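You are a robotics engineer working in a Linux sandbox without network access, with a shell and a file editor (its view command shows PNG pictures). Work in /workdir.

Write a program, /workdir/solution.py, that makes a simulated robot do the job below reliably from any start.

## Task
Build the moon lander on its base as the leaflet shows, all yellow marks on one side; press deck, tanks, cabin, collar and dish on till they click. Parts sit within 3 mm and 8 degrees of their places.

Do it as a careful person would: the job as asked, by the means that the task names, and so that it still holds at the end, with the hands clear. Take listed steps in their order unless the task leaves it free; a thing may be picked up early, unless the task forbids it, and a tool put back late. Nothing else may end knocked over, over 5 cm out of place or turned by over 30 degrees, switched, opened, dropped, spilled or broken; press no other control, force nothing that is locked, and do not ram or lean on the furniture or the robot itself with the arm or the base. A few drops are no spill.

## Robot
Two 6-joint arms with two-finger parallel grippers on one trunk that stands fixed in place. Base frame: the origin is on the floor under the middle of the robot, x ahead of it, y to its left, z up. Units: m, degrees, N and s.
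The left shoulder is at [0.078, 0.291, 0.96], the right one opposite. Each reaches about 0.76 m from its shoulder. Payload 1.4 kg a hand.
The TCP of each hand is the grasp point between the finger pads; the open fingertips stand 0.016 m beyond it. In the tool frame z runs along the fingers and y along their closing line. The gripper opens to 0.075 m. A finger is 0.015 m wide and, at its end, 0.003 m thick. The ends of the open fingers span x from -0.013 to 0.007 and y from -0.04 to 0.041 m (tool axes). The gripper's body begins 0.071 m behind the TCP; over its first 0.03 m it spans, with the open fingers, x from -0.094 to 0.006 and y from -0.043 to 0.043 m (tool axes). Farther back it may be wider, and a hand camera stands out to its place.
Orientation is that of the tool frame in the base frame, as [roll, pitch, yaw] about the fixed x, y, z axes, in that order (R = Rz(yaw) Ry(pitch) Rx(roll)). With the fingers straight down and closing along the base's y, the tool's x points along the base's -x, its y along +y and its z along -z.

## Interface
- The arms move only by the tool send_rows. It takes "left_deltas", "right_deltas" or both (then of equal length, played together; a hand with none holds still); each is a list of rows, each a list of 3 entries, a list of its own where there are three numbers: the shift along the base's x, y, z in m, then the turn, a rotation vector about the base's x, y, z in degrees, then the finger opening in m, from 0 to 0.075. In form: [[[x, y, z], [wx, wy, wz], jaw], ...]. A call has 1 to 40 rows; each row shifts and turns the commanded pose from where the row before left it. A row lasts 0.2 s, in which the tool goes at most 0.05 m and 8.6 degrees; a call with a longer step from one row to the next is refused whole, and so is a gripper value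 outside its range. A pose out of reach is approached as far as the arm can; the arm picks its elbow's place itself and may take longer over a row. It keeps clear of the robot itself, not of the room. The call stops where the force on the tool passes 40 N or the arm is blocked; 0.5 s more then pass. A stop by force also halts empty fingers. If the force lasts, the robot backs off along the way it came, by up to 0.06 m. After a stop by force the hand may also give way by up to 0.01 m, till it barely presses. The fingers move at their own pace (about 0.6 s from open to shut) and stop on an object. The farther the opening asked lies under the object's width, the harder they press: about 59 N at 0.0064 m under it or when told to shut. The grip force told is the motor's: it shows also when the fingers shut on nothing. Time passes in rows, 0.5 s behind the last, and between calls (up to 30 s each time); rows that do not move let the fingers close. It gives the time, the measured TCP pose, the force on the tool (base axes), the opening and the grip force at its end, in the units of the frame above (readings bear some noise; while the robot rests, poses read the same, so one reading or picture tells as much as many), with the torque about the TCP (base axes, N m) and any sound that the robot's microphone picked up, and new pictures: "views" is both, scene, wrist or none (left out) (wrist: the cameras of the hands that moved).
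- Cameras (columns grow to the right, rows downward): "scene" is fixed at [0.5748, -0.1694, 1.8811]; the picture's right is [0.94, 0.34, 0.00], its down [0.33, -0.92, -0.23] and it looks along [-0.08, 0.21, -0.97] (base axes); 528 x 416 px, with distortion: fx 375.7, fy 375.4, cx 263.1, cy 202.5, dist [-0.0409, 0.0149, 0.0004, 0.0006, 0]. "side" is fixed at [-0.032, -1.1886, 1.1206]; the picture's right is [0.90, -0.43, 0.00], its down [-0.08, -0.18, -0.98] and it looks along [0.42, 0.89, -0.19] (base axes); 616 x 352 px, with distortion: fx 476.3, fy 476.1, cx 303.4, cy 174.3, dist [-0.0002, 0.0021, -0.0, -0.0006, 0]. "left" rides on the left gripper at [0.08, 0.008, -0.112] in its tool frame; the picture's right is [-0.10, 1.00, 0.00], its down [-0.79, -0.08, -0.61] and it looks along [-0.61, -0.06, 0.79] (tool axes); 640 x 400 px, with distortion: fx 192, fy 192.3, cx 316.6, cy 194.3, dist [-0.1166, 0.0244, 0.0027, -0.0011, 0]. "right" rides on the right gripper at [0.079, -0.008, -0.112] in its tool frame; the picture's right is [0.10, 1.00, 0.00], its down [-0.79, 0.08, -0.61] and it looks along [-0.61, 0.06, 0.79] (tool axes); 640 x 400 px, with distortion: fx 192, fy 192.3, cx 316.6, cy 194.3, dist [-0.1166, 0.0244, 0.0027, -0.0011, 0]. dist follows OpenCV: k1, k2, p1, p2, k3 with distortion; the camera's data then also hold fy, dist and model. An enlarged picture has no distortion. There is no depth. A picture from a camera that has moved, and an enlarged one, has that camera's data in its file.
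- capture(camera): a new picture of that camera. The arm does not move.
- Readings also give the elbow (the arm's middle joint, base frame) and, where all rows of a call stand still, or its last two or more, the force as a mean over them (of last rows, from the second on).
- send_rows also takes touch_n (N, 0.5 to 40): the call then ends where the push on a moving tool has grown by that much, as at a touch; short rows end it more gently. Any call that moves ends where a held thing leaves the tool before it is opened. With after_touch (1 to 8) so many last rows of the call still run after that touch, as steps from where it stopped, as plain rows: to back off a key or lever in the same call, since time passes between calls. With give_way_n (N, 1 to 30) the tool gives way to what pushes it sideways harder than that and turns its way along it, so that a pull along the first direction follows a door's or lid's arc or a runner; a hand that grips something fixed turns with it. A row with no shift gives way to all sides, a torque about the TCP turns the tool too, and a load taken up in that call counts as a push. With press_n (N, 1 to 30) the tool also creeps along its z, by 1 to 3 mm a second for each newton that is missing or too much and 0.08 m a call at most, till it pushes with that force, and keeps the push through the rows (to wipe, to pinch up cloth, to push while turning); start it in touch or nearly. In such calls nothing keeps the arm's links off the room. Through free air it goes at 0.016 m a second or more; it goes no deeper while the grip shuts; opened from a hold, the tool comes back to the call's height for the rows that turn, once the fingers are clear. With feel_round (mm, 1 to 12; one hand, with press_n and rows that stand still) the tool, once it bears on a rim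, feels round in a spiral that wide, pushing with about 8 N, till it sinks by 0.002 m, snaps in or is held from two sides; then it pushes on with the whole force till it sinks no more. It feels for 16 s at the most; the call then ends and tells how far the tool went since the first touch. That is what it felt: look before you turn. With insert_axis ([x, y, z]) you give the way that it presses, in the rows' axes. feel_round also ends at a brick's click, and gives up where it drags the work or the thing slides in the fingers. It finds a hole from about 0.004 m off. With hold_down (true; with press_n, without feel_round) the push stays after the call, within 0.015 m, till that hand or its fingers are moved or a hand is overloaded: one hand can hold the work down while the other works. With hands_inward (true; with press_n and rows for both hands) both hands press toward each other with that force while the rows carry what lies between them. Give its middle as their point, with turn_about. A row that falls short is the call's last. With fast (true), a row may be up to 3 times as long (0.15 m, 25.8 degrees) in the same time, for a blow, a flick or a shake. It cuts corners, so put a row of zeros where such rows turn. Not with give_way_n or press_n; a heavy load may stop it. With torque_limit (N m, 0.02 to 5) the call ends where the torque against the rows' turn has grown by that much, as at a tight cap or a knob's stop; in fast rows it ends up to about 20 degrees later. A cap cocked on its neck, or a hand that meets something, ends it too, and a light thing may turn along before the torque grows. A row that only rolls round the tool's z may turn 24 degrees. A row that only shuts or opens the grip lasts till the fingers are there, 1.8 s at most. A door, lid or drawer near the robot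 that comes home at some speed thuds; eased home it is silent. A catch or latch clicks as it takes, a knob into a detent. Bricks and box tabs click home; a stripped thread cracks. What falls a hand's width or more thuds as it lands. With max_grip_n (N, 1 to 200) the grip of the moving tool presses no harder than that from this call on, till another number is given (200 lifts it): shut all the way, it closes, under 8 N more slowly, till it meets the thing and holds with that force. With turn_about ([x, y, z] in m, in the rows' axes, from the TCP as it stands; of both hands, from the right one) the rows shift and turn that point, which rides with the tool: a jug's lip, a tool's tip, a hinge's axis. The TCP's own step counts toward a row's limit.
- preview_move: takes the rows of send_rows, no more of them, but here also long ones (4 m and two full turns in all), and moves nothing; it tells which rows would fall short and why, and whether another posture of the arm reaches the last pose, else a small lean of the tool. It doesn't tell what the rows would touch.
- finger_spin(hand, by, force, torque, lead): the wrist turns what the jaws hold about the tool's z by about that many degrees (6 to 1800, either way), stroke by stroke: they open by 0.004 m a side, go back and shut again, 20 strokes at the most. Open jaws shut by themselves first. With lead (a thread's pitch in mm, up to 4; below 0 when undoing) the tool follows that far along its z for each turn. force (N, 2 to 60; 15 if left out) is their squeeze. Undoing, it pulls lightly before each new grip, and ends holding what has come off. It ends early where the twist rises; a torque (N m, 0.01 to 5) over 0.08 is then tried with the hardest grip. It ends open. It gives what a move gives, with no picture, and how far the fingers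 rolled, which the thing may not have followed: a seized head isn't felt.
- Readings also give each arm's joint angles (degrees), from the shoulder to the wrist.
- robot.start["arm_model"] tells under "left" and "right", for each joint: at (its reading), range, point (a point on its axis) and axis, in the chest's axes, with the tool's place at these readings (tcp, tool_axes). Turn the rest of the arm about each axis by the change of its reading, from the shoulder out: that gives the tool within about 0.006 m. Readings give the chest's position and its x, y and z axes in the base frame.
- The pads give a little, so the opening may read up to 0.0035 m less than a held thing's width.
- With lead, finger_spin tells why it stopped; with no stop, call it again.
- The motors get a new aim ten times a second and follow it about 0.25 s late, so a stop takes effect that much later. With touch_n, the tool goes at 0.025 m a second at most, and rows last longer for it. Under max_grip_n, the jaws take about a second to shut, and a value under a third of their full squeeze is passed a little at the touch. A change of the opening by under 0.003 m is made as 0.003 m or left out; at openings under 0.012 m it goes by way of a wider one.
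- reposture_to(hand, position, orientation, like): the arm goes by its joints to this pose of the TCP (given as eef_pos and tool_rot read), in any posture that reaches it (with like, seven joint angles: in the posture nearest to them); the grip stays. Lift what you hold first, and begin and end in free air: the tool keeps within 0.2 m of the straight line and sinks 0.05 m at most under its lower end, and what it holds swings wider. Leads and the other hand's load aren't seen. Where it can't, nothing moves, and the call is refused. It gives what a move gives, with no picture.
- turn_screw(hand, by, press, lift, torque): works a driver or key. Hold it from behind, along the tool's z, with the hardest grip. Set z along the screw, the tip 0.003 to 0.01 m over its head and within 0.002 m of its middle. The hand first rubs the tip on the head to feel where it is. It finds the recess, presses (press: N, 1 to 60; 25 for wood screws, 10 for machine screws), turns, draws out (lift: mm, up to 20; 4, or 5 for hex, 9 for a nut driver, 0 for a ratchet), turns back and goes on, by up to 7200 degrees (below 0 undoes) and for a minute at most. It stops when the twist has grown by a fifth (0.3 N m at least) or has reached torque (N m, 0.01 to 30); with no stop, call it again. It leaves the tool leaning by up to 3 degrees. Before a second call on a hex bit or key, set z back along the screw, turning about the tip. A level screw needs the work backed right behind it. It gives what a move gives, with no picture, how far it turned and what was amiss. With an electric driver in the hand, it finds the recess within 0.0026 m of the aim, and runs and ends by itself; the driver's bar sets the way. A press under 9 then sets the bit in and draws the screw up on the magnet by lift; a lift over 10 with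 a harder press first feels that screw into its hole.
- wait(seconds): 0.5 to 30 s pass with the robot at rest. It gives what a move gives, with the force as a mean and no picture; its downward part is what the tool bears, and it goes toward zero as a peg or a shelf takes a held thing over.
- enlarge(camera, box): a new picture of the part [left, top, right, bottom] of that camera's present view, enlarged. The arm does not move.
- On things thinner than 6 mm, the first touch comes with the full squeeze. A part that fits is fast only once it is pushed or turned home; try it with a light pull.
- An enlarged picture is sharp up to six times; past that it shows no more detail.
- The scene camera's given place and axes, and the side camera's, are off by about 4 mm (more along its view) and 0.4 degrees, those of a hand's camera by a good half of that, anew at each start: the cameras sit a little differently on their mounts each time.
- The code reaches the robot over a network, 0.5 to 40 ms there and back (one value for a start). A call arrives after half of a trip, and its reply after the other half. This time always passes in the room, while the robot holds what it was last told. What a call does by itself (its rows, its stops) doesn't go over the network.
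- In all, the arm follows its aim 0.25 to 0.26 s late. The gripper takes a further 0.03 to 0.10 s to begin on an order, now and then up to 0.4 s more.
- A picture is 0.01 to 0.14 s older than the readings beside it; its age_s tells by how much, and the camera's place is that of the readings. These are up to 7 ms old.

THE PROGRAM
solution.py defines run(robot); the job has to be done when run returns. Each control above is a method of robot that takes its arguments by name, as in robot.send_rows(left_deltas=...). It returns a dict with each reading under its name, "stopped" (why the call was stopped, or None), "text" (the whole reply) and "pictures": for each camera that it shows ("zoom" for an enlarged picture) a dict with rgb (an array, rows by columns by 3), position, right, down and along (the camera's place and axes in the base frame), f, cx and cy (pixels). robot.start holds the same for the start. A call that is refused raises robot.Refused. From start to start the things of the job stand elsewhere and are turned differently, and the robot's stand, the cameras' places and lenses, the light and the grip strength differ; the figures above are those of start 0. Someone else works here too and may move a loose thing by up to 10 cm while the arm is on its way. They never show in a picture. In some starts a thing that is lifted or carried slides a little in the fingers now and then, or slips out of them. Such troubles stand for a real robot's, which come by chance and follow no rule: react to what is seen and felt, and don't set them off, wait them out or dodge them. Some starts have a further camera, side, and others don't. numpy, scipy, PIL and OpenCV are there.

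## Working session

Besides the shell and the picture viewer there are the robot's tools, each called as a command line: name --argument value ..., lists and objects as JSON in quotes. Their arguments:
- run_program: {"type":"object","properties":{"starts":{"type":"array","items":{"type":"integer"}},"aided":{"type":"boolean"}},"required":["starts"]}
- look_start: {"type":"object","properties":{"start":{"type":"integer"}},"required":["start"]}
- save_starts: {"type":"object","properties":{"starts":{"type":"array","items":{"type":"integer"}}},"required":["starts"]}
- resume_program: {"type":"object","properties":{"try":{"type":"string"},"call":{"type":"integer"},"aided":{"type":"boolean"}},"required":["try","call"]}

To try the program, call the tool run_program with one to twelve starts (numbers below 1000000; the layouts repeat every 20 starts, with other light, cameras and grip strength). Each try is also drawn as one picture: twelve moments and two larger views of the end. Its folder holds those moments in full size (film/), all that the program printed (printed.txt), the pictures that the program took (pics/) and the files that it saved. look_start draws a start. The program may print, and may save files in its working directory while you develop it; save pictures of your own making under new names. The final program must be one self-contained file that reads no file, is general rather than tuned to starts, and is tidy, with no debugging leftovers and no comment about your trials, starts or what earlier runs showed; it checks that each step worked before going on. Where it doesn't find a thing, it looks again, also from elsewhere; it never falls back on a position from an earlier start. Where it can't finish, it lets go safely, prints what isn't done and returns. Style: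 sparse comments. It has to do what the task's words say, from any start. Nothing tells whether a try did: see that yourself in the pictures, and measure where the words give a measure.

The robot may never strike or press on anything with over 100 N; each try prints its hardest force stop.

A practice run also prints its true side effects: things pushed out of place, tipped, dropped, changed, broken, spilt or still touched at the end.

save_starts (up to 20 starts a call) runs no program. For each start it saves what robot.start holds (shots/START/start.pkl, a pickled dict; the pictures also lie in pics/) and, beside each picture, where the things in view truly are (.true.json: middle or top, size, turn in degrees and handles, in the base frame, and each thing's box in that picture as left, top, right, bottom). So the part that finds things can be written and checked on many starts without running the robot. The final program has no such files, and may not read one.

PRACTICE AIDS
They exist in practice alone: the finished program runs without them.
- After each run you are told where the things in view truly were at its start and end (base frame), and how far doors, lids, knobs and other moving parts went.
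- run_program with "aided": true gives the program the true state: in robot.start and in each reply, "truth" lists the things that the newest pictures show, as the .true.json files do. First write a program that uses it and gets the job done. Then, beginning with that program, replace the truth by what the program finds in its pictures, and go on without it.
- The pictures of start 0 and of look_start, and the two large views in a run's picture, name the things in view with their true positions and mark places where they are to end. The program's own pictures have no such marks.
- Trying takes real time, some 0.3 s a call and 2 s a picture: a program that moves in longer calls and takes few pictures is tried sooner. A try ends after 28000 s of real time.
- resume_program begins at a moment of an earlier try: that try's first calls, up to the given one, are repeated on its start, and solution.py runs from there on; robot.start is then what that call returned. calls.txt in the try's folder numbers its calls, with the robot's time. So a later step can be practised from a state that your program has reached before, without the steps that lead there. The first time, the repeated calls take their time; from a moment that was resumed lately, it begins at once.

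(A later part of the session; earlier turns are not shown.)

```bash
cd /workdir; cat src/a_math.py src/b_shape.py
```

```text
"""Builds the moon lander: finds every part by its shape, plans a grip, and fits it under visual control."""
import itertools
from dataclasses import dataclass, field

import cv2
import numpy as np
from scipy.spatial.transform import Rotation

MM = 0.001
EX, EY, EZ = np.eye(3)
HANDS = ("left", "right")


# ---------------------------------------------------------------- frames

def unit(v):
    v = np.asarray(v, float)
    return v / np.maximum(np.linalg.norm(v, axis=-1, keepdims=True), 1e-12)


def norm(v):
    return np.linalg.norm(v, axis=-1)


def rot(vector):
    """Rotation matrices of rotation vectors in radians."""
    v = np.asarray(vector, float)
    return Rotation.from_rotvec(v.reshape(-1, 3)).as_matrix().reshape(v.shape + (3,))


def turn(axis, degrees):
    return rot(np.radians(np.asarray(degrees, float))[..., None] * axis)


def rotvec(R):
    return Rotation.from_matrix(R.reshape(-1, 3, 3)).as_rotvec().reshape(R.shape[:-1])


def frame(R=np.eye(3), p=(0, 0, 0)):
    R, p = np.asarray(R, float), np.asarray(p, float)
    T = np.zeros(np.broadcast_shapes(R.shape[:-2], p.shape[:-1]) + (4, 4))
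    T[..., :3, :3], T[..., :3, 3], T[..., 3, 3] = R, p, 1
    return T


def inv(T):
    R = np.swapaxes(T[..., :3, :3], -1, -2)
    return frame(R, -(R @ T[..., :3, 3:])[..., 0])


def apply(T, points):
    return points @ np.swapaxes(T[..., :3, :3], -1, -2) + (T[..., None, :3, 3] if T.ndim > 2 else T[:3, 3])


def shifted(T, by):
    return frame(T[..., :3, :3], T[..., :3, 3] + by)


def nudged(T, twist):
    """T shifted by twist[:3] and turned about its own origin by twist[3:], both in the outer axes."""
    return frame(rot(twist[..., 3:]) @ T[..., :3, :3], T[..., :3, 3] + twist[..., :3])


def between(A, B):
    """The twist for which nudged(A, twist) is B."""
    return np.concatenate([B[..., :3, 3] - A[..., :3, 3],
                           rotvec(B[..., :3, :3] @ np.swapaxes(A[..., :3, :3], -1, -2))], -1)


def angle(a, b):
    return np.degrees(np.arccos(np.clip(np.sum(unit(a) * unit(b), -1), -1, 1)))


def swing(a, b):
    """The smallest rotation that takes direction a to direction b."""
    axis = np.cross(a, b)
    if norm(axis) < 1e-9:
        axis = np.cross(a, EX if abs(a[0]) < 0.9 else EY)
    return turn(unit(axis), angle(a, b))


def heading(T):
    return np.degrees(np.arctan2(T[1, 0] - T[0, 1], T[0, 0] + T[1, 1]))


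# ---------------------------------------------------------------- shapes

def ring(r, z, n=24, x=0, y=0, phase=0.0):
    a = (np.arange(n) + phase) * 2 * np.pi / n
    return np.stack([x + r * np.cos(a), y + r * np.sin(a), np.full(n, float(z))], 1)


def rect(a, b, z, x=0, y=0, cut=0):
    """Outline with half sides a and b, and corners cut off by cut."""
    quarter = [(a, b - cut), (a - cut, b)] if cut else [(a, b)]
    half = quarter + [(-u, v) for u, v in quarter[::-1]]
    return np.array([(x + u, y + v, z) for u, v in half + [(-u, -v) for u, v in half]], float)


def spun(outline, degrees):
    return outline @ turn(EZ, degrees).T


class Solid:
    """A convex body through a stack of outlines."""

    def __init__(self, rings):
        self.rings = rings
        after = np.roll(rings, -1, 1)
        self.sides = unit(np.cross(after[1:] - rings[:-1], rings[1:] - after[:-1]))
        self.caps = unit(np.cross(rings, after).sum(1)[[0, -1]]) * [[-1], [1]]
        self.normals = np.vstack([self.sides.reshape(-1, 3), self.caps])
        self.corners = rings.reshape(-1, 3)
        self.offsets = (self.corners @ self.normals.T).max(0)
        self.centre = (self.corners.min(0) + self.corners.max(0)) / 2
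        self.radius = norm(self.corners - self.centre).max()

    def distance(self, points):
        return (points @ self.normals.T - self.offsets).max(-1)

    def hides(self, eye, points, grow=0.0):
        """Which points lie behind or inside the body, as seen from the eye."""
        rays, to = points - eye, self.centre - eye
        length = norm(rays)
        along = np.clip(rays @ to / length, 0, length)
        hidden = np.zeros(len(points), bool)
        near = np.flatnonzero(to @ to - 2 * along * (rays @ to) / length + along ** 2 < (self.radius + abs(grow)) ** 2)
        if len(near):
            slope = rays[near] @ self.normals.T
            t = (self.offsets + grow - self.normals @ eye) / np.where(abs(slope) < 1e-12, 1e-12, slope)
            enter = np.where(slope <= -1e-12, t, 0).max(1)
            leave = np.where(slope > -1e-12, t, 1).min(1)
            hidden[near] = np.maximum(enter, 0) < np.minimum(leave, 1)
        return hidden


class Shape:
    """Convex bodies and painted lines, given in mm, with points along every edge that a camera may see."""
    OUTLINE, CREASE, RIDGE = range(3)

    def __init__(self, step=1.0):
        self.step, self.solids, self.colours, self.lines, self.patches = step, [], [], [], []

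    def loft(self, colour, *rings, creases=True):
        solid = Solid(np.array(rings) * MM)
        R, S = solid.rings, solid.sides
        faces = np.concatenate([np.broadcast_to(solid.caps[0], S[:1].shape), S,
                                np.broadcast_to(solid.caps[1], S[:1].shape)])
        for a, b, m, n in ((R, np.roll(R, -1, 1), faces[:-1], faces[1:]), (R[:-1], R[1:], np.roll(S, 1, 1), S)):
            a, b, m, n = (v.reshape(-1, 3) for v in (a, b, m, n))
            self.lines.append((a, b, m, n, (np.sum(m * n, 1) < 0.84) * creases))
        self.solids.append(solid)
        self.colours.append(colour)

    def lathe(self, colour, *profile, n=24, **where):
        self.loft(colour, *(ring(r, z, n, **where) for r, z in profile))

    def block(self, colour, a, b, z0, z1, x=0, y=0, cut=0, chamfer=0, spin=0):
        rings = [rect(a, b, z0, x, y, cut), rect(a, b, z1 - chamfer * 1.5, x, y, cut)]
        rings += [rect(a - chamfer, b - chamfer, z1, x, y, cut)] if chamfer else []
        self.loft(colour, *(spun(r, spin) for r in rings))

    def rod(self, colour, r, a, b, n=12):
        R = swing(EZ, unit(np.subtract(b, a)))
        self.loft(colour, ring(r, 0, n) @ R.T + a, ring(r, 0, n) @ R.T + b)

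    def mark(self, outline, facing=None, colour=None, kind=CREASE, closed=True):
        """A line on a surface; with a colour, the outline of a patch."""
        a, b = outline * MM, np.roll(outline, -1, 0) * MM
        if not closed:
            a, b = a[:-1], b[:-1]
        n = unit((a + b) * [1, 1, 0]) if facing is None else np.tile(unit(facing), (len(a), 1))
        self.lines.append((a, b, n, n, np.full(len(a), kind)))
        if colour:
            self.patches.append((colour, a, n[0]))

    def finish(self):
        a, b, m, n, kind = (np.concatenate(v) for v in zip(*self.lines))
        count = np.ceil(norm(b - a) / (self.step * MM)).astype(int).clip(1)
        k = np.repeat(np.arange(len(a)), count)
        part = (np.arange(len(k)) - (np.cumsum(count) - count)[k] + 0.5) / count[k]
        self.points = a[k] + (b - a)[k] * part[:, None]
        self.spans = (b - a)[k] / count[k, None]
        self.face_a, self.face_b, self.kind = m[k], n[k], kind[k]
        self.lot = (np.arange(len(k)) * 0.6180339887) % 1
        self.corners = np.vstack([s.corners for s in self.solids])
        self.centre = (self.corners.min(0) + self.corners.max(0)) / 2
        self.radius = norm(self.corners - self.centre).max()
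        self.dev = (a, b, k, part)
        return self

    def hides(self, eye, points, grow):
        hidden = np.zeros(len(points), bool)
        rays, to = unit(points - eye), self.centre - eye
        near = np.flatnonzero(norm(to - np.maximum(rays @ to, 0)[:, None] * rays) < self.radius + abs(grow))
        if len(near):
            hidden[near] = np.any([s.hides(eye, points[near], grow) for s in self.solids], 0)
        return hidden

    def distance(self, points):
        return np.min([s.distance(points) for s in self.solids], 0)
```

```bash
cd /workdir; cat src/d_view.py; cat dev.py
```

```text
# ---------------------------------------------------------------- pictures and edge fitting

class View:
    """A picture with its camera; T takes camera axes (right, down, along) to the world."""

    def __init__(self, picture, T=None):
        self.rgb = picture["rgb"]
        self.size = np.array(self.rgb.shape[1::-1])
        self.f = np.array([picture["f"], picture.get("fy", picture["f"])], float)
        self.c = np.array([picture["cx"], picture["cy"]], float) - 0.5
        self.dist = np.array(picture.get("dist", np.zeros(5)), float)
        u, _, vt = np.linalg.svd(np.array([picture["right"], picture["down"], picture["along"]]).T)
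        self.given = frame(u @ vt, picture["position"])
        self.T = self.given if T is None else T
        self.tone = np.log(self.rgb.astype(np.float32) + 20)
        self.blurs = {}

    def pixels(self, points):
        local = (points - self.T[:3, 3]) @ self.T[:3, :3]
        depth = np.maximum(local[..., 2], 1e-4)
        x, y = (local[..., 0] / depth).clip(-3, 3), (local[..., 1] / depth).clip(-3, 3)
        if self.dist.any():
            k1, k2, p1, p2, k3 = self.dist
            r2 = x * x + y * y
            gain = 1 + r2 * (k1 + r2 * (k2 + r2 * k3))
            x, y = x * gain + 2 * p1 * x * y + p2 * (r2 + 2 * x * x), y * gain + p1 * (r2 + 2 * y * y) + 2 * p2 * x * y
        return np.where(local[..., 2:] > 0.005, np.stack([x, y], -1) * self.f + self.c, -1e4)

    def rays(self, pixels):
        """Directions in the camera's own axes."""
        xy = (np.asarray(pixels, float).reshape(-1, 2) - self.c) / self.f
        if self.dist.any() and len(xy):
            xy = cv2.undistortPointsIter(xy[:, None], np.eye(3), self.dist, None, None,
                                         (cv2.TERM_CRITERIA_COUNT, 20, 0))[:, 0]
        return unit(np.c_[xy, np.ones(len(xy))])

    def on_plane(self, pixels, z):
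        rays = self.rays(pixels) @ self.T[:3, :3].T
        return self.T[:3, 3] + rays * (z - self.T[2, 3]) / np.minimum(rays[:, 2:], -1e-3)

    def inside(self, pixels, border=4):
        return np.all((pixels >= border) & (pixels <= self.size - 1 - border), -1)

    def blurred(self, sigma):
        if sigma not in self.blurs:
            self.blurs[sigma] = cv2.GaussianBlur(self.tone, (0, 0), sigma)
        return self.blurs[sigma]

    def grain(self, sigma):
        """Direction of the edges at each pixel as a doubled angle, of length 1 where they are clear."""
        if ("grain", sigma) not in self.blurs:
            if sigma:
                grain = cv2.GaussianBlur(self.grain(0), (0, 0), sigma)
            else:
                gx, gy = (cv2.Sobel(self.blurred(0.8), -1, *d, scale=1 / 4) for d in ((1, 0), (0, 1)))
                xx, xy, yy = (gx * gx).sum(2), (gx * gy).sum(2), (gy * gy).sum(2)
                grain = np.dstack([xx - yy, 2 * xy]) / (xx + yy + 0.15 ** 2)[..., None]
            self.blurs["grain", sigma] = grain
        return self.blurs["grain", sigma]


def sample(image, pixels):
    flat = np.ascontiguousarray(pixels, np.float32).reshape(-1, 2)
    rows = np.pad(flat, ((0, -len(flat) % 1024 or 1024), (0, 0))).reshape(-1, 1024, 2)
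    values = cv2.remap(image, rows, None, cv2.INTER_LINEAR, borderMode=cv2.BORDER_REPLICATE)
    return values.reshape((-1,) + image.shape[2:])[:len(flat)].reshape(pixels.shape[:-1] + image.shape[2:])


def visible_edges(view, shape, T, others=(), spacing=4.0):
    """Indices, pixels and picture normals of the shape's edge points that the view should show."""
    eye = apply(inv(T), view.T[:3, 3])
    look = unit(eye - shape.points)
    a, b = np.sum(look * shape.face_a, 1), np.sum(look * shape.face_b, 1)
    k = np.flatnonzero((a * b < 0) | ((shape.kind > 0) & (np.minimum(a, b) > 0.04)))
    uv = view.pixels(apply(T, shape.points[k]))
    along = view.pixels(apply(T, shape.points[k] + 0.1 * shape.spans[k])) - uv
    keep = view.inside(uv) & (shape.lot[k] * spacing < 10 * norm(along))
    k, uv, along = k[keep], uv[keep], unit(along[keep])
    keep = ~shape.hides(eye, shape.points[k] + 0.2 * MM * look[k], -0.02 * MM)
    for other, U, grow in others:
        live = np.flatnonzero(keep)
        back = inv(U)
        keep[live] = ~other.hides(apply(back, view.T[:3, 3]), apply(back @ T, shape.points[k[live]]), grow)
    return k[keep], uv[keep], along[keep] @ [[0, 1], [-1, 0]]


def edge_profiles(view, uv, normal, ridge, reach):
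    """Edge strength, from 0 to 1, at steps across each edge point."""
    step = 1 if reach <= 12 else 2
    offsets = np.arange(-np.ceil(reach / step) - 2, np.ceil(reach / step) + 3) * step
    across = uv[:, None] + offsets[:, None] * normal[:, None]
    aside = 1.5 * step * normal[:, None] @ [[0, 1], [-1, 0]]
    image = view.blurred(0.8 * step)
    left, right = sample(image, across - aside), sample(image, across + aside)
    tone = (left + right + sample(image, across)) / 3
    slope = norm(tone[:, 3:-1] - tone[:, 1:-3])
    slope = np.maximum(slope - 0.5 * norm(left - right)[:, 2:-2], 0) / 0.12
    grey = tone.mean(2)
    crest = (grey[:, 2:-2] - np.maximum(grey[:, :-4], grey[:, 4:]) / 2 - (grey[:, :-4] + grey[:, 4:]) / 4) / 0.025
    strength = np.where(ridge[:, None], np.maximum(crest, 0), slope) * view.inside(across[:, 2:-2], 2)
    return offsets[2:-2], strength


@dataclass
class Matches:
    """Edge points of a shape, each with the plane through the camera on which the picture shows it."""
    view: View
    index: np.ndarray
    points: np.ndarray
    planes: np.ndarray
    weight: np.ndarray
    expected: int

    def residual(self, T, camera):
        """Misses in pixels, and their change with a twist of the shape and of the camera."""
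        P = apply(T, self.points)
        offset = P - camera[:3, 3]
        m = self.planes @ camera[:3, :3].T * (self.view.f[0] / norm(offset))[:, None]
        return np.sum(m * offset, 1), np.c_[m, np.cross(P - T[:3, 3], m)], -np.c_[m, np.cross(offset, m)]


def match_edges(view, shape, T, reach, others=(), spacing=4.0, seen=None):
    k, uv, normal = seen or visible_edges(view, shape, T, others, spacing)
    offsets, strength = edge_profiles(view, uv, normal, shape.kind[k] == Shape.RIDGE, reach + 1)
    mid = strength[:, 1:-1]
    peak = (mid >= strength[:, :-2]) & (mid > strength[:, 2:]) & (mid > 0.3)
    merit = peak * mid / (1 + mid) * np.exp(-(offsets[1:-1] / reach) ** 2)
    found = np.flatnonzero(merit.max(1, initial=0) > 0)
    best = merit[found].argmax(1) + 1
    a, b, c = (strength[found, best + i] for i in (-1, 0, 1))
    shift = offsets[best] + (offsets[1] - offsets[0]) * 0.5 * (a - c) / (a - 2 * b + c)
    at = uv[found] + shift[:, None] * normal[found]
    planes = unit(np.cross(view.rays(at), view.rays(at + normal[found] @ [[0, 1], [-1, 0]])))
    return Matches(view, k[found], shape.points[k[found]], planes, b * b / (1 + b * b), len(k))


def soft(residual, scale):
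    return 1 / (1 + (residual / scale) ** 2) ** 2


@dataclass
class Sight:
    """A shape in a view. With a pose of its own it stays there, and the camera is what is sought."""
    view: View
    shape: Shape
    others: list = field(default_factory=list)
    T: np.ndarray = None
    spacing: float = 4.0

    def place(self, X):
        if self.T is None:
            return X
        self.view.T = X
        return self.T

    def edges(self, X):
        return visible_edges(self.view, self.shape, self.place(X), self.others, self.spacing)

    def matches(self, X, reach, seen=None):
        return match_edges(self.view, self.shape, self.place(X), reach, seen=seen or self.edges(X))

    def residual(self, matches, X):
        r, by_shape, by_camera = matches.residual(self.place(X), self.view.T)
        return r, by_shape if self.T is None else by_camera

    def flow(self, X, count):
        """Some edge points, their directions, and how they move in the picture with a twist."""
        k, uv, normal = self.edges(X)
        keep = np.flatnonzero(self.shape.kind[k] != Shape.RIDGE)
        keep = keep[np.linspace(0, len(keep) - 1, min(count, len(keep))).astype(int)]
        P, uv, (nx, ny) = apply(self.place(X), self.shape.points[k[keep]]), uv[keep], normal[keep].T
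        moves = np.concatenate([np.broadcast_to(np.eye(3)[:, None], (3,) + P.shape),
                                np.cross(np.eye(3)[:, None], P - X[:3, 3])]) * (1e-4 if self.T is None else -1e-4)
        return uv, np.stack([nx * nx - ny * ny, 2 * nx * ny], 1), (self.view.pixels(P + moves) - uv) / 1e-4


def spread(shift, degrees):
    return np.diag(np.r_[np.broadcast_to(shift, 3) * MM, np.radians(np.broadcast_to(degrees, 3))])


def search(sights, X, root, keep=3):
    """The poses near X, within the spread root, at which the edges agree best with the pictures."""
    rng = np.random.default_rng(0)
    flows = [(s.view,) + s.flow(X, 160) for s in sights]
    flows = [(view, uv, way, np.tensordot(root.T, flow, 1)) for view, uv, way, flow in flows if len(uv) > 5]
    if not flows:
        return [X]
    gain = np.sqrt(max((flow ** 2).sum((0, 2)).mean() for *_, flow in flows))
    tries = rng.normal(size=(2000, root.shape[1])) * rng.uniform(0.3, 1.5, (2000, 1))
    for blur in [b for b in (8, 4, 2) if b < gain / 2.5] + [1]:
        for _ in range(2):
            merit = sum(np.einsum("tpc,pc->t", sample(view.grain(blur), uv + np.tensordot(tries, flow, 1)), way)
                        for view, uv, way, flow in flows)
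            merit = merit / max(merit.max(), 1e-6) - 0.008 * (tries ** 2).sum(1)
            best = tries[np.argsort(-merit)[:40]]
            step = rng.normal(size=(15,) + best.shape) * min(1.2 * blur / gain, 0.5) * rng.uniform(0.3, 2, (15, 40, 1))
            tries = np.vstack([best, (best + step).reshape(-1, best.shape[1])])
    chosen = []
    for t in best:
        if len(chosen) < keep and all(max(norm(np.tensordot(t - u, f[3], 1)).mean() for f in flows) > 3 for u in chosen):
            chosen.append(t)
    return [nudged(X, root @ t) for t in chosen]


@dataclass
class Fit:
    T: np.ndarray
    score: float
    count: int
    cov: np.ndarray
    strain: float


def refine(sights, X, prior, root, reaches=(6, 3, 2)):
    """Moves X till the edges lie on those of the pictures; root spans what may differ from the prior pose."""
    back = np.linalg.pinv(root)
    H = np.eye(root.shape[1])
    for reach in reaches:
        matches = [s.matches(X, reach) for s in sights]
        for _ in range(4):
            z = back @ between(prior, X)
            H, g = np.eye(len(z)), z.copy()
            for s, m in zip(sights, matches):
                r, J = s.residual(m, X)
                J, w = J @ root, m.weight * soft(r, 0.6 * reach) * 0.5
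                H, g = H + (J.T * w) @ J, g + (J.T * w) @ r
            X = nudged(prior, root @ (z - np.linalg.solve(H, g)))
    good = sum((m.weight * soft(s.residual(m, X)[0], 2.0)).sum() for s, m in zip(sights, matches))
    count = sum(m.expected for m in matches)
    z = back @ between(prior, X)
    return Fit(X, good / max(count, 30), count, root @ np.linalg.inv(H) @ root.T, float(z @ z))


def fit(sights, prior, root, keep=3):
    fits = [refine(sights, X, prior, root) for X in search(sights, prior, root, keep)]
    best = max(fits, key=lambda f: f.score - 0.002 * f.strain)
    for s in sights:
        s.place(best.T)
    return best
import glob,pickle,sys,time,os,json
from PIL import Image
for _f in sorted(glob.glob('/workdir/src/*.py')): exec(compile(open(_f).read(),_f,'exec'))
np.set_printoptions(precision=4,suppress=True,linewidth=200)
def load(name):
    d=pickle.load(open(name+'.pkl','rb'));d['rgb']=np.array(Image.open(name+'.png').convert('RGB'));return d
def overlay(view,items,others=(),scale=1,gain=1.4,col=(255,0,255),spacing=3):
    im=cv2.resize(np.clip(view.rgb*gain,0,255).astype(np.uint8),None,fx=scale,fy=scale,interpolation=cv2.INTER_CUBIC)
    for it in items:
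        sh,T=it[:2]
        k,uv,n=visible_edges(view,sh,T,[o for o in others if o[1] is not T],spacing/scale)
        for u in np.round((uv+.5)*scale-.5).astype(int): im[u[1],u[0]]=it[2] if len(it)>2 else col
    return im
def montage(ims,out,cols=2):
    h=max(i.shape[0] for i in ims);w=max(i.shape[1] for i in ims);rows=-(-len(ims)//cols)
    M=np.zeros((h*rows,w*cols,3),np.uint8)
    for j,im in enumerate(ims): M[j//cols*h:j//cols*h+im.shape[0],j%cols*w:j%cols*w+im.shape[1]]=im
    Image.fromarray(M).save(out)
```

```bash
cd /workdir; cat models_dev.py; cat lib1.py; cat tr.py vw.py
```

```text
# parametric models for dimension calibration
def m_mat(p):
    s=Shape(3.0)
    s.block('mat',160,400,-p['t'],0); s.block('wood',160,400,-9,-p['t'])
    for y in range(-380,381,20): s.mark(np.array([(-140,y+(-.15,.16,-.31,0,.31)[y//20%5],0),(140,y+(-.15,.16,-.31,0,.31)[y//20%5],0.)]),EZ,kind=Shape.RIDGE,closed=False)
    for x in range(-140,141,20): s.mark(np.array([(x+0,-380,0),(x+0,380,0.)]),EZ,kind=Shape.RIDGE,closed=False)
    return s
P_mat=dict(t=2)
def m_base(p):
    s=Shape(1.5)
    s.block('dark',p['a'],p['b'],0,p['h'],x=p['x']); s.block('moon',p['ga'],p['gb'],p['h'],p['gh'],x=p['gx'])
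    s.lathe('dark',(p['fr'],p['gh']),(p['fr'],p['fh']))
    s.lathe('dark',(p['r'],p['fh']),(p['r'],p['z1']),(p['r2'],p['z2']))
    s.loft('dark',rect(p['ka'],p['kb'],p['z2']),rect(p['ka'],p['kb'],p['z3']),rect(p['ka2'],p['kb2'],p['z4']))
    s.loft('dark',rect(p['ra'],p['rb'],p['gh'],p['rx']),rect(p['ra'],p['rb'],p['rz'],p['rx']),rect(p['ra2'],p['rb2'],p['rz2'],p['rx']))
    s.mark(rect(p['la'],p['lb'],p['h']+.1,p['lx']),EZ,'yellow')
    return s
P_base=dict(a=97, b=94.7, h=12.5, x=-6.35, ga=89.6, gb=91.9, gh=15.3, gx=-0.7, fr=13, fh=23.7, r=9, z1=56.4, r2=7.9, z2=57.9, ka=4, kb=6.5, z3=71.5, ka2=3, kb2=5.5, z4=73.5, ra=3.5, rb=6.8, rx=-77, rz=20, ra2=2.6, rb2=5.9, rz2=21.6, la=5.1, lb=35.1, lx=-97.1)
def m_rack(p):
    s=Shape(1.5)
    s.block('wood',p['a'],p['b'],0,p['h'])
    for k in (-1.5,-.5,.5,1.5): s.loft('wood',rect(p['r'],p['r'],p['h'],0,k*p['d']),rect(p['r'],p['r'],p['z1'],0,k*p['d']),rect(p['r2'],p['r2'],p['z2'],0,k*p['d']))
    return s
P_rack=dict(a=10,b=90,h=54,r=3,z1=59,r2=2.2,z2=60,d=48)
def m_bell(p):
    s=Shape()
    s.lathe('dark',(p['r0'],0),(p['r1'],p['z1']))
    s.lathe('dark',(p['r2'],p['z1']),(p['r3'],p['z3']))
    s.lathe('dark',(p['r4'],p['z3']),(p['r5'],p['z5']))
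    s.lathe('dark',(p['r5'],p['z5']),(p['r6'],p['h']))
    s.mark(ring(p['ri'],p['h']),EZ)
    return s
P_bell=dict(r0=25, r1=24.4, z1=4, r2=23.4, r3=22, z3=11, r4=20.8, r5=15, z5=24, r6=15, h=34, ri=9.5)
def m_tank(p):
    s=Shape()
    s.lathe('tank',(p['r0'],0),(p['r1'],2.5),(p['r'],p['z2']),(p['r'],p['z3']),(p['r4'],22),(p['r5'],25),(p['r6'],27),(p['r7'],28))
    s.mark(ring(p['r'],p['b0']));s.mark(ring(p['r'],p['b1']));s.mark(ring(p['ri'],0),-EZ)
    return s
P_tank=dict(r0=10.7, r1=12.45, r=13, z2=4.5, z3=19, r4=12.3, r5=10.4, r6=7, r7=2.8, b0=10.9, b1=13.8, ri=4.4)
def m_collar(p):
    s=Shape()
    s.lathe('copper',(p['r'],0),(p['r'],p['h']))
    s.lathe('chrome',(p['pr'],p['h']),(p['pr'],p['z1']),(p['pr2'],p['z2']),n=16)
    s.mark(ring(p['r'],p['b0']));s.mark(ring(p['r'],p['b1']))
    return s
P_collar=dict(r=14, h=13.1, pr=3, z1=19.6, pr2=2.05, z2=21, b0=3.8, b1=5.8)
def m_dish(p):
    s=Shape()
    s.lathe('chrome',(p['r0'],0),(p['r0'],p['z0']))
    s.lathe('white',(p['r0'],p['z0']),(p['r1'],p['z1']),(p['r'],p['h']))
    s.mark(ring(p['ri'],p['h']),EZ)
    return s
P_dish=dict(r0=9.9, z0=11, r1=17.8, z1=16, r=19, h=25, ri=17.5)
def m_rover(p):
    s=Shape()
    s.block('white',p['a'],p['b'],0,p['h'])
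    for x in (-p['wx'],0,p['wx']):
        for g in (-1,1): s.rod('dark',p['wr'],(x,g*p['b'],p['wz']),(x,g*p['wy'],p['wz']),16)
    s.mark(rect(p['la'],p['lb'],p['lz']),EZ,'red')
    return s
P_rover=dict(a=17,b=8,h=17.5,wx=11,wr=4.5,wz=4.5,wy=11,la=14,lb=6,lz=18)
def m_leg(p):
    s=Shape()
    s.block('chrome',p['a'],p['b'],0,p['h'],cut=p['cut'])
    s.mark(rect(p['ri'],p['ri'],p['h']),EZ);s.mark(rect(p['ri'],p['ri'],0),-EZ)
    K=np.array([p['kx'],0,p['kz']]);F=np.array([p['fx'],0,p['fz']])
    s.rod('chrome',p['r0'],(7,0,p['az']),K); M=K+(F-K)*p['m']/100
    s.rod('gold',p['r1'],K,M); s.rod('chrome',p['r2'],M,F)
    s.lathe('gold',(p['fr0'],p['z0']),(p['fr'],p['z1']),(p['fr'],p['z2']),x=p['fx'])
    return s
P_leg=dict(a=7.9, b=7.9, h=14, cut=1.3, ri=3.6, kx=19, kz=4, fx=38, fz=-50, r0=2.25, az=6.8, m=52, r1=2.9, r2=1.7, fr0=8, z0=-54, fr=10, z1=-51.5, z2=-50.5)
def m_wing(p):
    s=Shape()
    s.block('chrome',p['a'],p['b'],0,p['h'],cut=p['cut'])
    s.mark(rect(p['ri'],p['ri'],p['h']),EZ)
    s.block('chrome',(p['x0']-p['a'])/2,p['lb'],p['lz0'],p['lz'],x=(p['x0']+p['a'])/2)
    s.block('blue',(p['x1']-p['x0'])/2,p['w'],p['z0'],p['z1'],x=(p['x0']+p['x1'])/2)
    for k in range(1,6):
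        x=p['x0']+(p['x1']-p['x0'])*k/6; s.mark(np.array([(x,-p['w'],p['z1']),(x,p['w'],p['z1'])]),EZ,kind=Shape.RIDGE,closed=False)
    for k in (-.5,0,.5): s.mark(np.array([(p['x0'],k*p['w'],p['z1']),(p['x1'],k*p['w'],p['z1'])]),EZ,kind=Shape.RIDGE,closed=False)
    return s
P_wing=dict(a=8, b=8.9, h=14, cut=1.3, ri=3.5, x0=18, x1=80, lb=2.9, lz0=0.1, lz=2.8, w=22, z0=0.1, z1=2)
def m_deck(p):
    s=Shape()
    c=1/np.cos(np.pi/8)
    s.lathe('gold',(p['r']*c,0),(p['r']*c,p['h0']),n=8,phase=.5)
    s.lathe('grey',(p['r1']*c,p['h0']),(p['r1']*c,p['h']),n=8,phase=.5)
    s.block('dark',p['a'],p['b'],p['h'],p['ch'],cut=p['cut'])
    s.loft('dark',rect(p['ka'],p['kb'],p['ch']),rect(p['ka'],p['kb'],p['z3']),rect(p['ka2'],p['kb2'],p['z4']))
    for k in range(4):
        x,y,_=turn(EZ,90*k)@[p['tx'],0,0]
        s.lathe('orange' if k%2 else 'white',(p['pr'],p['h']),(p['pr'],p['pz']),(p['pr2'],p['pz2']),n=16,x=x,y=y)
        s.mark(ring(p['rr'],p['h']+.1,24,x,y),EZ,'orange' if k%2 else 'white')
        s.loft('chrome',*[spun(r,45+90*k) for r in (rect(p['sr'],p['sr'],p['h'],p['sx']),rect(p['sr'],p['sr'],p['sz'],p['sx']),rect(p['sr2'],p['sr2'],p['sz2'],p['sx']))])
    s.mark(rect(p['la'],p['lb'],p['h']+.1,p['lx']),EZ,'yellow')
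    return s
P_deck=dict(r=62, h0=10.5, r1=61, h=12, a=17, b=17, ch=42, cut=3, ka=4, kb=7, z3=49.3, ka2=2.8, kb2=5.8, z4=51, tx=40, pr=4, pz=18.3, pr2=2.8, pz2=20, rr=9, sr=3, sx=52, sz=20.2, sr2=2.1, sz2=22, la=3.2, lb=16, lx=-58.4)
def m_cabin(p):
    s=Shape()
    c=1/np.cos(np.pi/12)
    s.lathe('cream',(p['r']*c,0),(p['r']*c,p['z1']),(p['r2']*c,p['h']),n=12,phase=.5)
    s.lathe('cream',(p['pr'],p['h']),(p['pr'],p['pz']),(p['pr2'],p['pz2']),n=16)
    s.block('dark',p['ab'],p['aa'],p['az0'],p['az'])
    for g in (-1,1): s.loft('dark',rect(p['sr'],p['sr'],p['az'],0,g*p['sx']),rect(p['sr'],p['sr'],p['sz'],0,g*p['sx']),rect(p['sr2'],p['sr2'],p['sz2'],0,g*p['sx']))
    sl=lambda z:-(p['r']+(p['r2']-p['r'])*(z-p['z1'])/(p['h']-p['z1'])+.2)
    for a in (-30,0,30):
        s.mark(spun(np.array([(sl(z),y,z) for y,z in((-p['wb'],p['w0']),(p['wb'],p['w0']),(p['wb'],p['w1']),(-p['wb'],p['w1']))]),a),spun(np.array([-.88,0,.47]),a),'dark')
    s.mark(np.array([(-p['r']-.2,y,z) for y,z in((-p['hb'],p['h0']),(p['hb'],p['h0']),(p['hb'],p['h1']),(-p['hb'],p['h1']))]),-EX,'yellow')
    return s
P_cabin=dict(r=27, z1=24, r2=17, h=40, pr=4, pz=45.3, pr2=2.8, pz2=47, ab=7, aa=56, az0=0.1, az=4.8, sr=3, sx=41, sz=14, sr2=2.1, sz2=15.8, wb=4, w0=27.6, w1=35.4, hb=5, h0=4.2, h1=19)
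def m_hand(jaw):
    s=Shape();j=jaw*500
    for g in (-1,1):
        s.loft('dark',rect(42,7,-58,-35,g*(j+7)),rect(5,1.5,16,-1,g*(j+1.5)))
    s.block('dark',50,45,-85,-56,x=-44)
    s.lathe('dark',(32,-200),(32,-80),x=-44,n=8)
    return s.finish()
import numpy as np, cv2, time, pickle, os
from PIL import Image
from scipy.spatial.transform import Rotation as Rot
np.set_printoptions(precision=4,suppress=True,linewidth=200)
def rpy(a): return Rot.from_euler('xyz',a,degrees=True).as_matrix()
def rv(v): return Rot.from_rotvec(np.radians(v)).as_matrix()
def logR(R): return np.degrees(Rot.from_matrix(R).as_rotvec())
DOWN=np.diag([-1.,1,-1])
def ori(yaw=0,pitch=0,roll=0):
    return rv([0,0,yaw])@rv([0,-pitch,0])@rv([roll,0,0])@DOWN
def T_(R,p):
    T=np.eye(4);T[:3,:3]=R;T[:3,3]=p;return T
R0=np.array([[0,0,1.],[0,1,0],[-1,0,0]])
LO=np.array([-148,-88,2,-88,2,-118.]);HI=np.array([173,118,175,88,178,118.])
SG={'left':-1,'right':1}
def fk(h,q):
    s=SG[h];Rz=rv([0,0,s*q[0]]);a=q[1];b=a+q[2]-90;t=b+q[3]
    R=Rz@rv([0,t,0])@rv([0,0,-s*(q[4]-90)])@rv([s*q[5],0,0])@R0
    W=np.array([0.06,-s*0.3,0.9601])+Rz@(np.array([.02,0,0])+rv([0,a,0])@[0,0,.264]+rv([0,b,0])@[.245,0,.06]+rv([0,t,0])@[.074,0,0])
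    return T_(R,W+R@[.044,0,.1662])
def ik(h,T):
    s=SG[h];R=T[:3,:3];W=T[:3,3]-R@[.044,0,.1662]-[0.06,-s*0.3,0.9601]
    ph=np.degrees(np.arctan2(W[1],W[0]));M=rv([0,0,-ph])@R@R0.T
    be=np.degrees(np.arcsin(np.clip(M[1,0],-1,1)));t=np.arctan2(-M[2,0],M[0,0]);ga=np.degrees(np.arctan2(-M[1,2],M[1,1]))
    x=np.hypot(W[0],W[1])-.02-.074*np.cos(t);z=W[2]+.074*np.sin(t)
    l1=.264;l2=np.hypot(.245,.06);d=np.hypot(x,z);c=(d*d+l1*l1-l2*l2)/(2*d*l1)
    if abs(c)>=1: return None
    a=np.pi/2-np.arctan2(z,x)-np.arccos(c)
    b=np.arctan2(.06,.245)-np.arctan2(z-l1*np.cos(a),x-l1*np.sin(a))
    a,b,t=np.degrees([a,b,t])
    return np.array([s*ph,a,b-a+90,t-b,90-s*be,s*ga])
def margin(q): return -99 if q is None else min((q-LO).min(),(HI-q).min(),q[2]-22)
class X:
    def __init__(s,robot):
        s.r=robot; s.last=robot.start; s.jaw={'left':0.075,'right':0.075}; s.log=[]
        s.cmd={h:s.pose(h) for h in SG}
    def pose(s,h): return T_(rpy(s.last[h+'_tool_rot']),s.last[h+'_eef_pos'])
    def q(s,h): return np.delete(np.array(s.last[h+'_joint angles']),2)
    def follow(s,h,Ts,jaw=None,hold=0,**k):
        if jaw is not None: s.jaw[h]=jaw
        rows=[];c=s.cmd[h]
        for T in Ts:
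            rows.append([(T[:3,3]-c[:3,3]).tolist(),logR(T[:3,:3]@c[:3,:3].T).tolist(),s.jaw[h]]);c=T
        rows+=[[[0,0,0],[0,0,0],s.jaw[h]]]*hold
        s.cmd[h]=c
        for i in range(0,len(rows),40):
            s.last=s.r.send_rows(**{h+'_deltas':rows[i:i+40]},**k)
            if s.last['stopped']: print('STOP',s.last['stopped']);break
        s.log.append(dict(h=h,cmd=c,read={k:v for k,v in s.last.items() if k not in('pictures','truth')}))
        return s.last
    def goq(s,h,q,**k):
        q0=ik(h,s.cmd[h]);n=1
        while True:
            Ts=[fk(h,q0+(q-q0)*i/n) for i in range(n+1)]
            if all(np.linalg.norm(a[:3,3]-b[:3,3])<.035 and np.linalg.norm(logR(a[:3,:3]@b[:3,:3].T))<8 for a,b in zip(Ts,Ts[1:])): break
            n+=1
        return s.follow(h,Ts[1:],**k)
    def line(s,h,T,step=0.03,**k):
        c=s.cmd[h];dp=T[:3,3]-c[:3,3];dr=logR(T[:3,:3]@c[:3,:3].T)
        n=int(max(1,np.ceil(np.linalg.norm(dp)/step),np.ceil(np.linalg.norm(dr)/7)))
        return s.follow(h,[T_(rv(dr*i/n)@c[:3,:3],c[:3,3]+dp*i/n) for i in range(1,n+1)],**k)
    def keep(s,p,name,extra=None):
        Image.fromarray(p['rgb']).save(name+'.png')
        d={k:v for k,v in p.items() if k!='rgb'}
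        d['read']={k:v for k,v in s.last.items() if k not in('pictures','text')}
        d['cmd']=dict(s.cmd)
        if extra: d.update(extra)
        pickle.dump(d,open(name+'.pkl','wb'))
    def cap(s,cam,name):
        r=s.r.capture(camera=cam); p=r['pictures'][cam]; s.keep(p,name); return p
    def zoom(s,cam,box,name):
        r=s.r.enlarge(camera=cam,box=[int(round(b)) for b in box]); p=r['pictures']['zoom']; s.keep(p,name); return p
    def zoomat(s,cam,p,P,k,name):
        u=proj(p,P)[0];H,W=p['rgb'].shape[:2];w,hh=W/k/2,H/k/2
        u=np.clip(u,[w,hh],[W-w,H-hh])
        return s.zoom(cam,[u[0]-w,u[1]-hh,u[0]+w,u[1]+hh],name)
def proj(p,X):
    R=np.array([p['right'],p['down'],p['along']]); c=(np.atleast_2d(X)-p['position'])@R.T
    x,y=c[:,0]/c[:,2],c[:,1]/c[:,2]
    if 'dist' in p:
        k1,k2,p1,p2,k3=p['dist']; r2=x*x+y*y; g=1+k1*r2+k2*r2*r2+k3*r2**3
        x,y=x*g+2*p1*x*y+p2*(r2+2*x*x),y*g+p1*(r2+2*y*y)+2*p2*x*y
    return np.stack([p['f']*x+p['cx'],p.get('fy',p['f'])*y+p['cy']],1)
def load(name):
    d=pickle.load(open(name+'.pkl','rb'));d['rgb']=np.array(Image.open(name+'.png').convert('RGB'));return d
import json,glob
def truth(s):
    out=[]
    for cam in ['scene','left','right','side']:
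        try: t=json.load(open(f'shots/{s}/pics/000_{cam}.true.json'))['things']
        except FileNotFoundError: continue
        for x in t:
            if not any(y['name']==x['name'] and y['centre']==x['centre'] for y in out): out.append(x)
    return out
if __name__=='__main__':
  import collections
  D=collections.defaultdict(list)
  for s in range(20):
    t=truth(s)
    print(s,len(t),end='; ')
    for x in t: D[x['name']].append((s,x))
  print()
  for n,l in D.items():
    print(n,l[0][1]['size'], set(k for s,x in l for k in x))
    print('   '+'; '.join(f"{s}:{x['centre'][0]:.2f},{x['centre'][1]:.2f},{x['centre'][2]:.3f} y{x['yaw']:.0f} t{x['tilt']}" for s,x in l))
import sys
from PIL import Image
def mont(files, out, cols=2, scale=1.0):
    ims=[Image.open(f).convert('RGB') for f in files]
    ims=[im.resize((int(im.size[0]*scale),int(im.size[1]*scale)),Image.LANCZOS) for im in ims]
    w=max(i.size[0] for i in ims); h=max(i.size[1] for i in ims)
    rows=(len(ims)+cols-1)//cols
    M=Image.new('RGB',(w*cols,h*rows))
    for j,im in enumerate(ims): M.paste(im,((j%cols)*w,(j//cols)*h))
    M.save(out)
if __name__=='__main__':
    mont(sys.argv[4:], sys.argv[1], int(sys.argv[2]), float(sys.argv[3]))
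```

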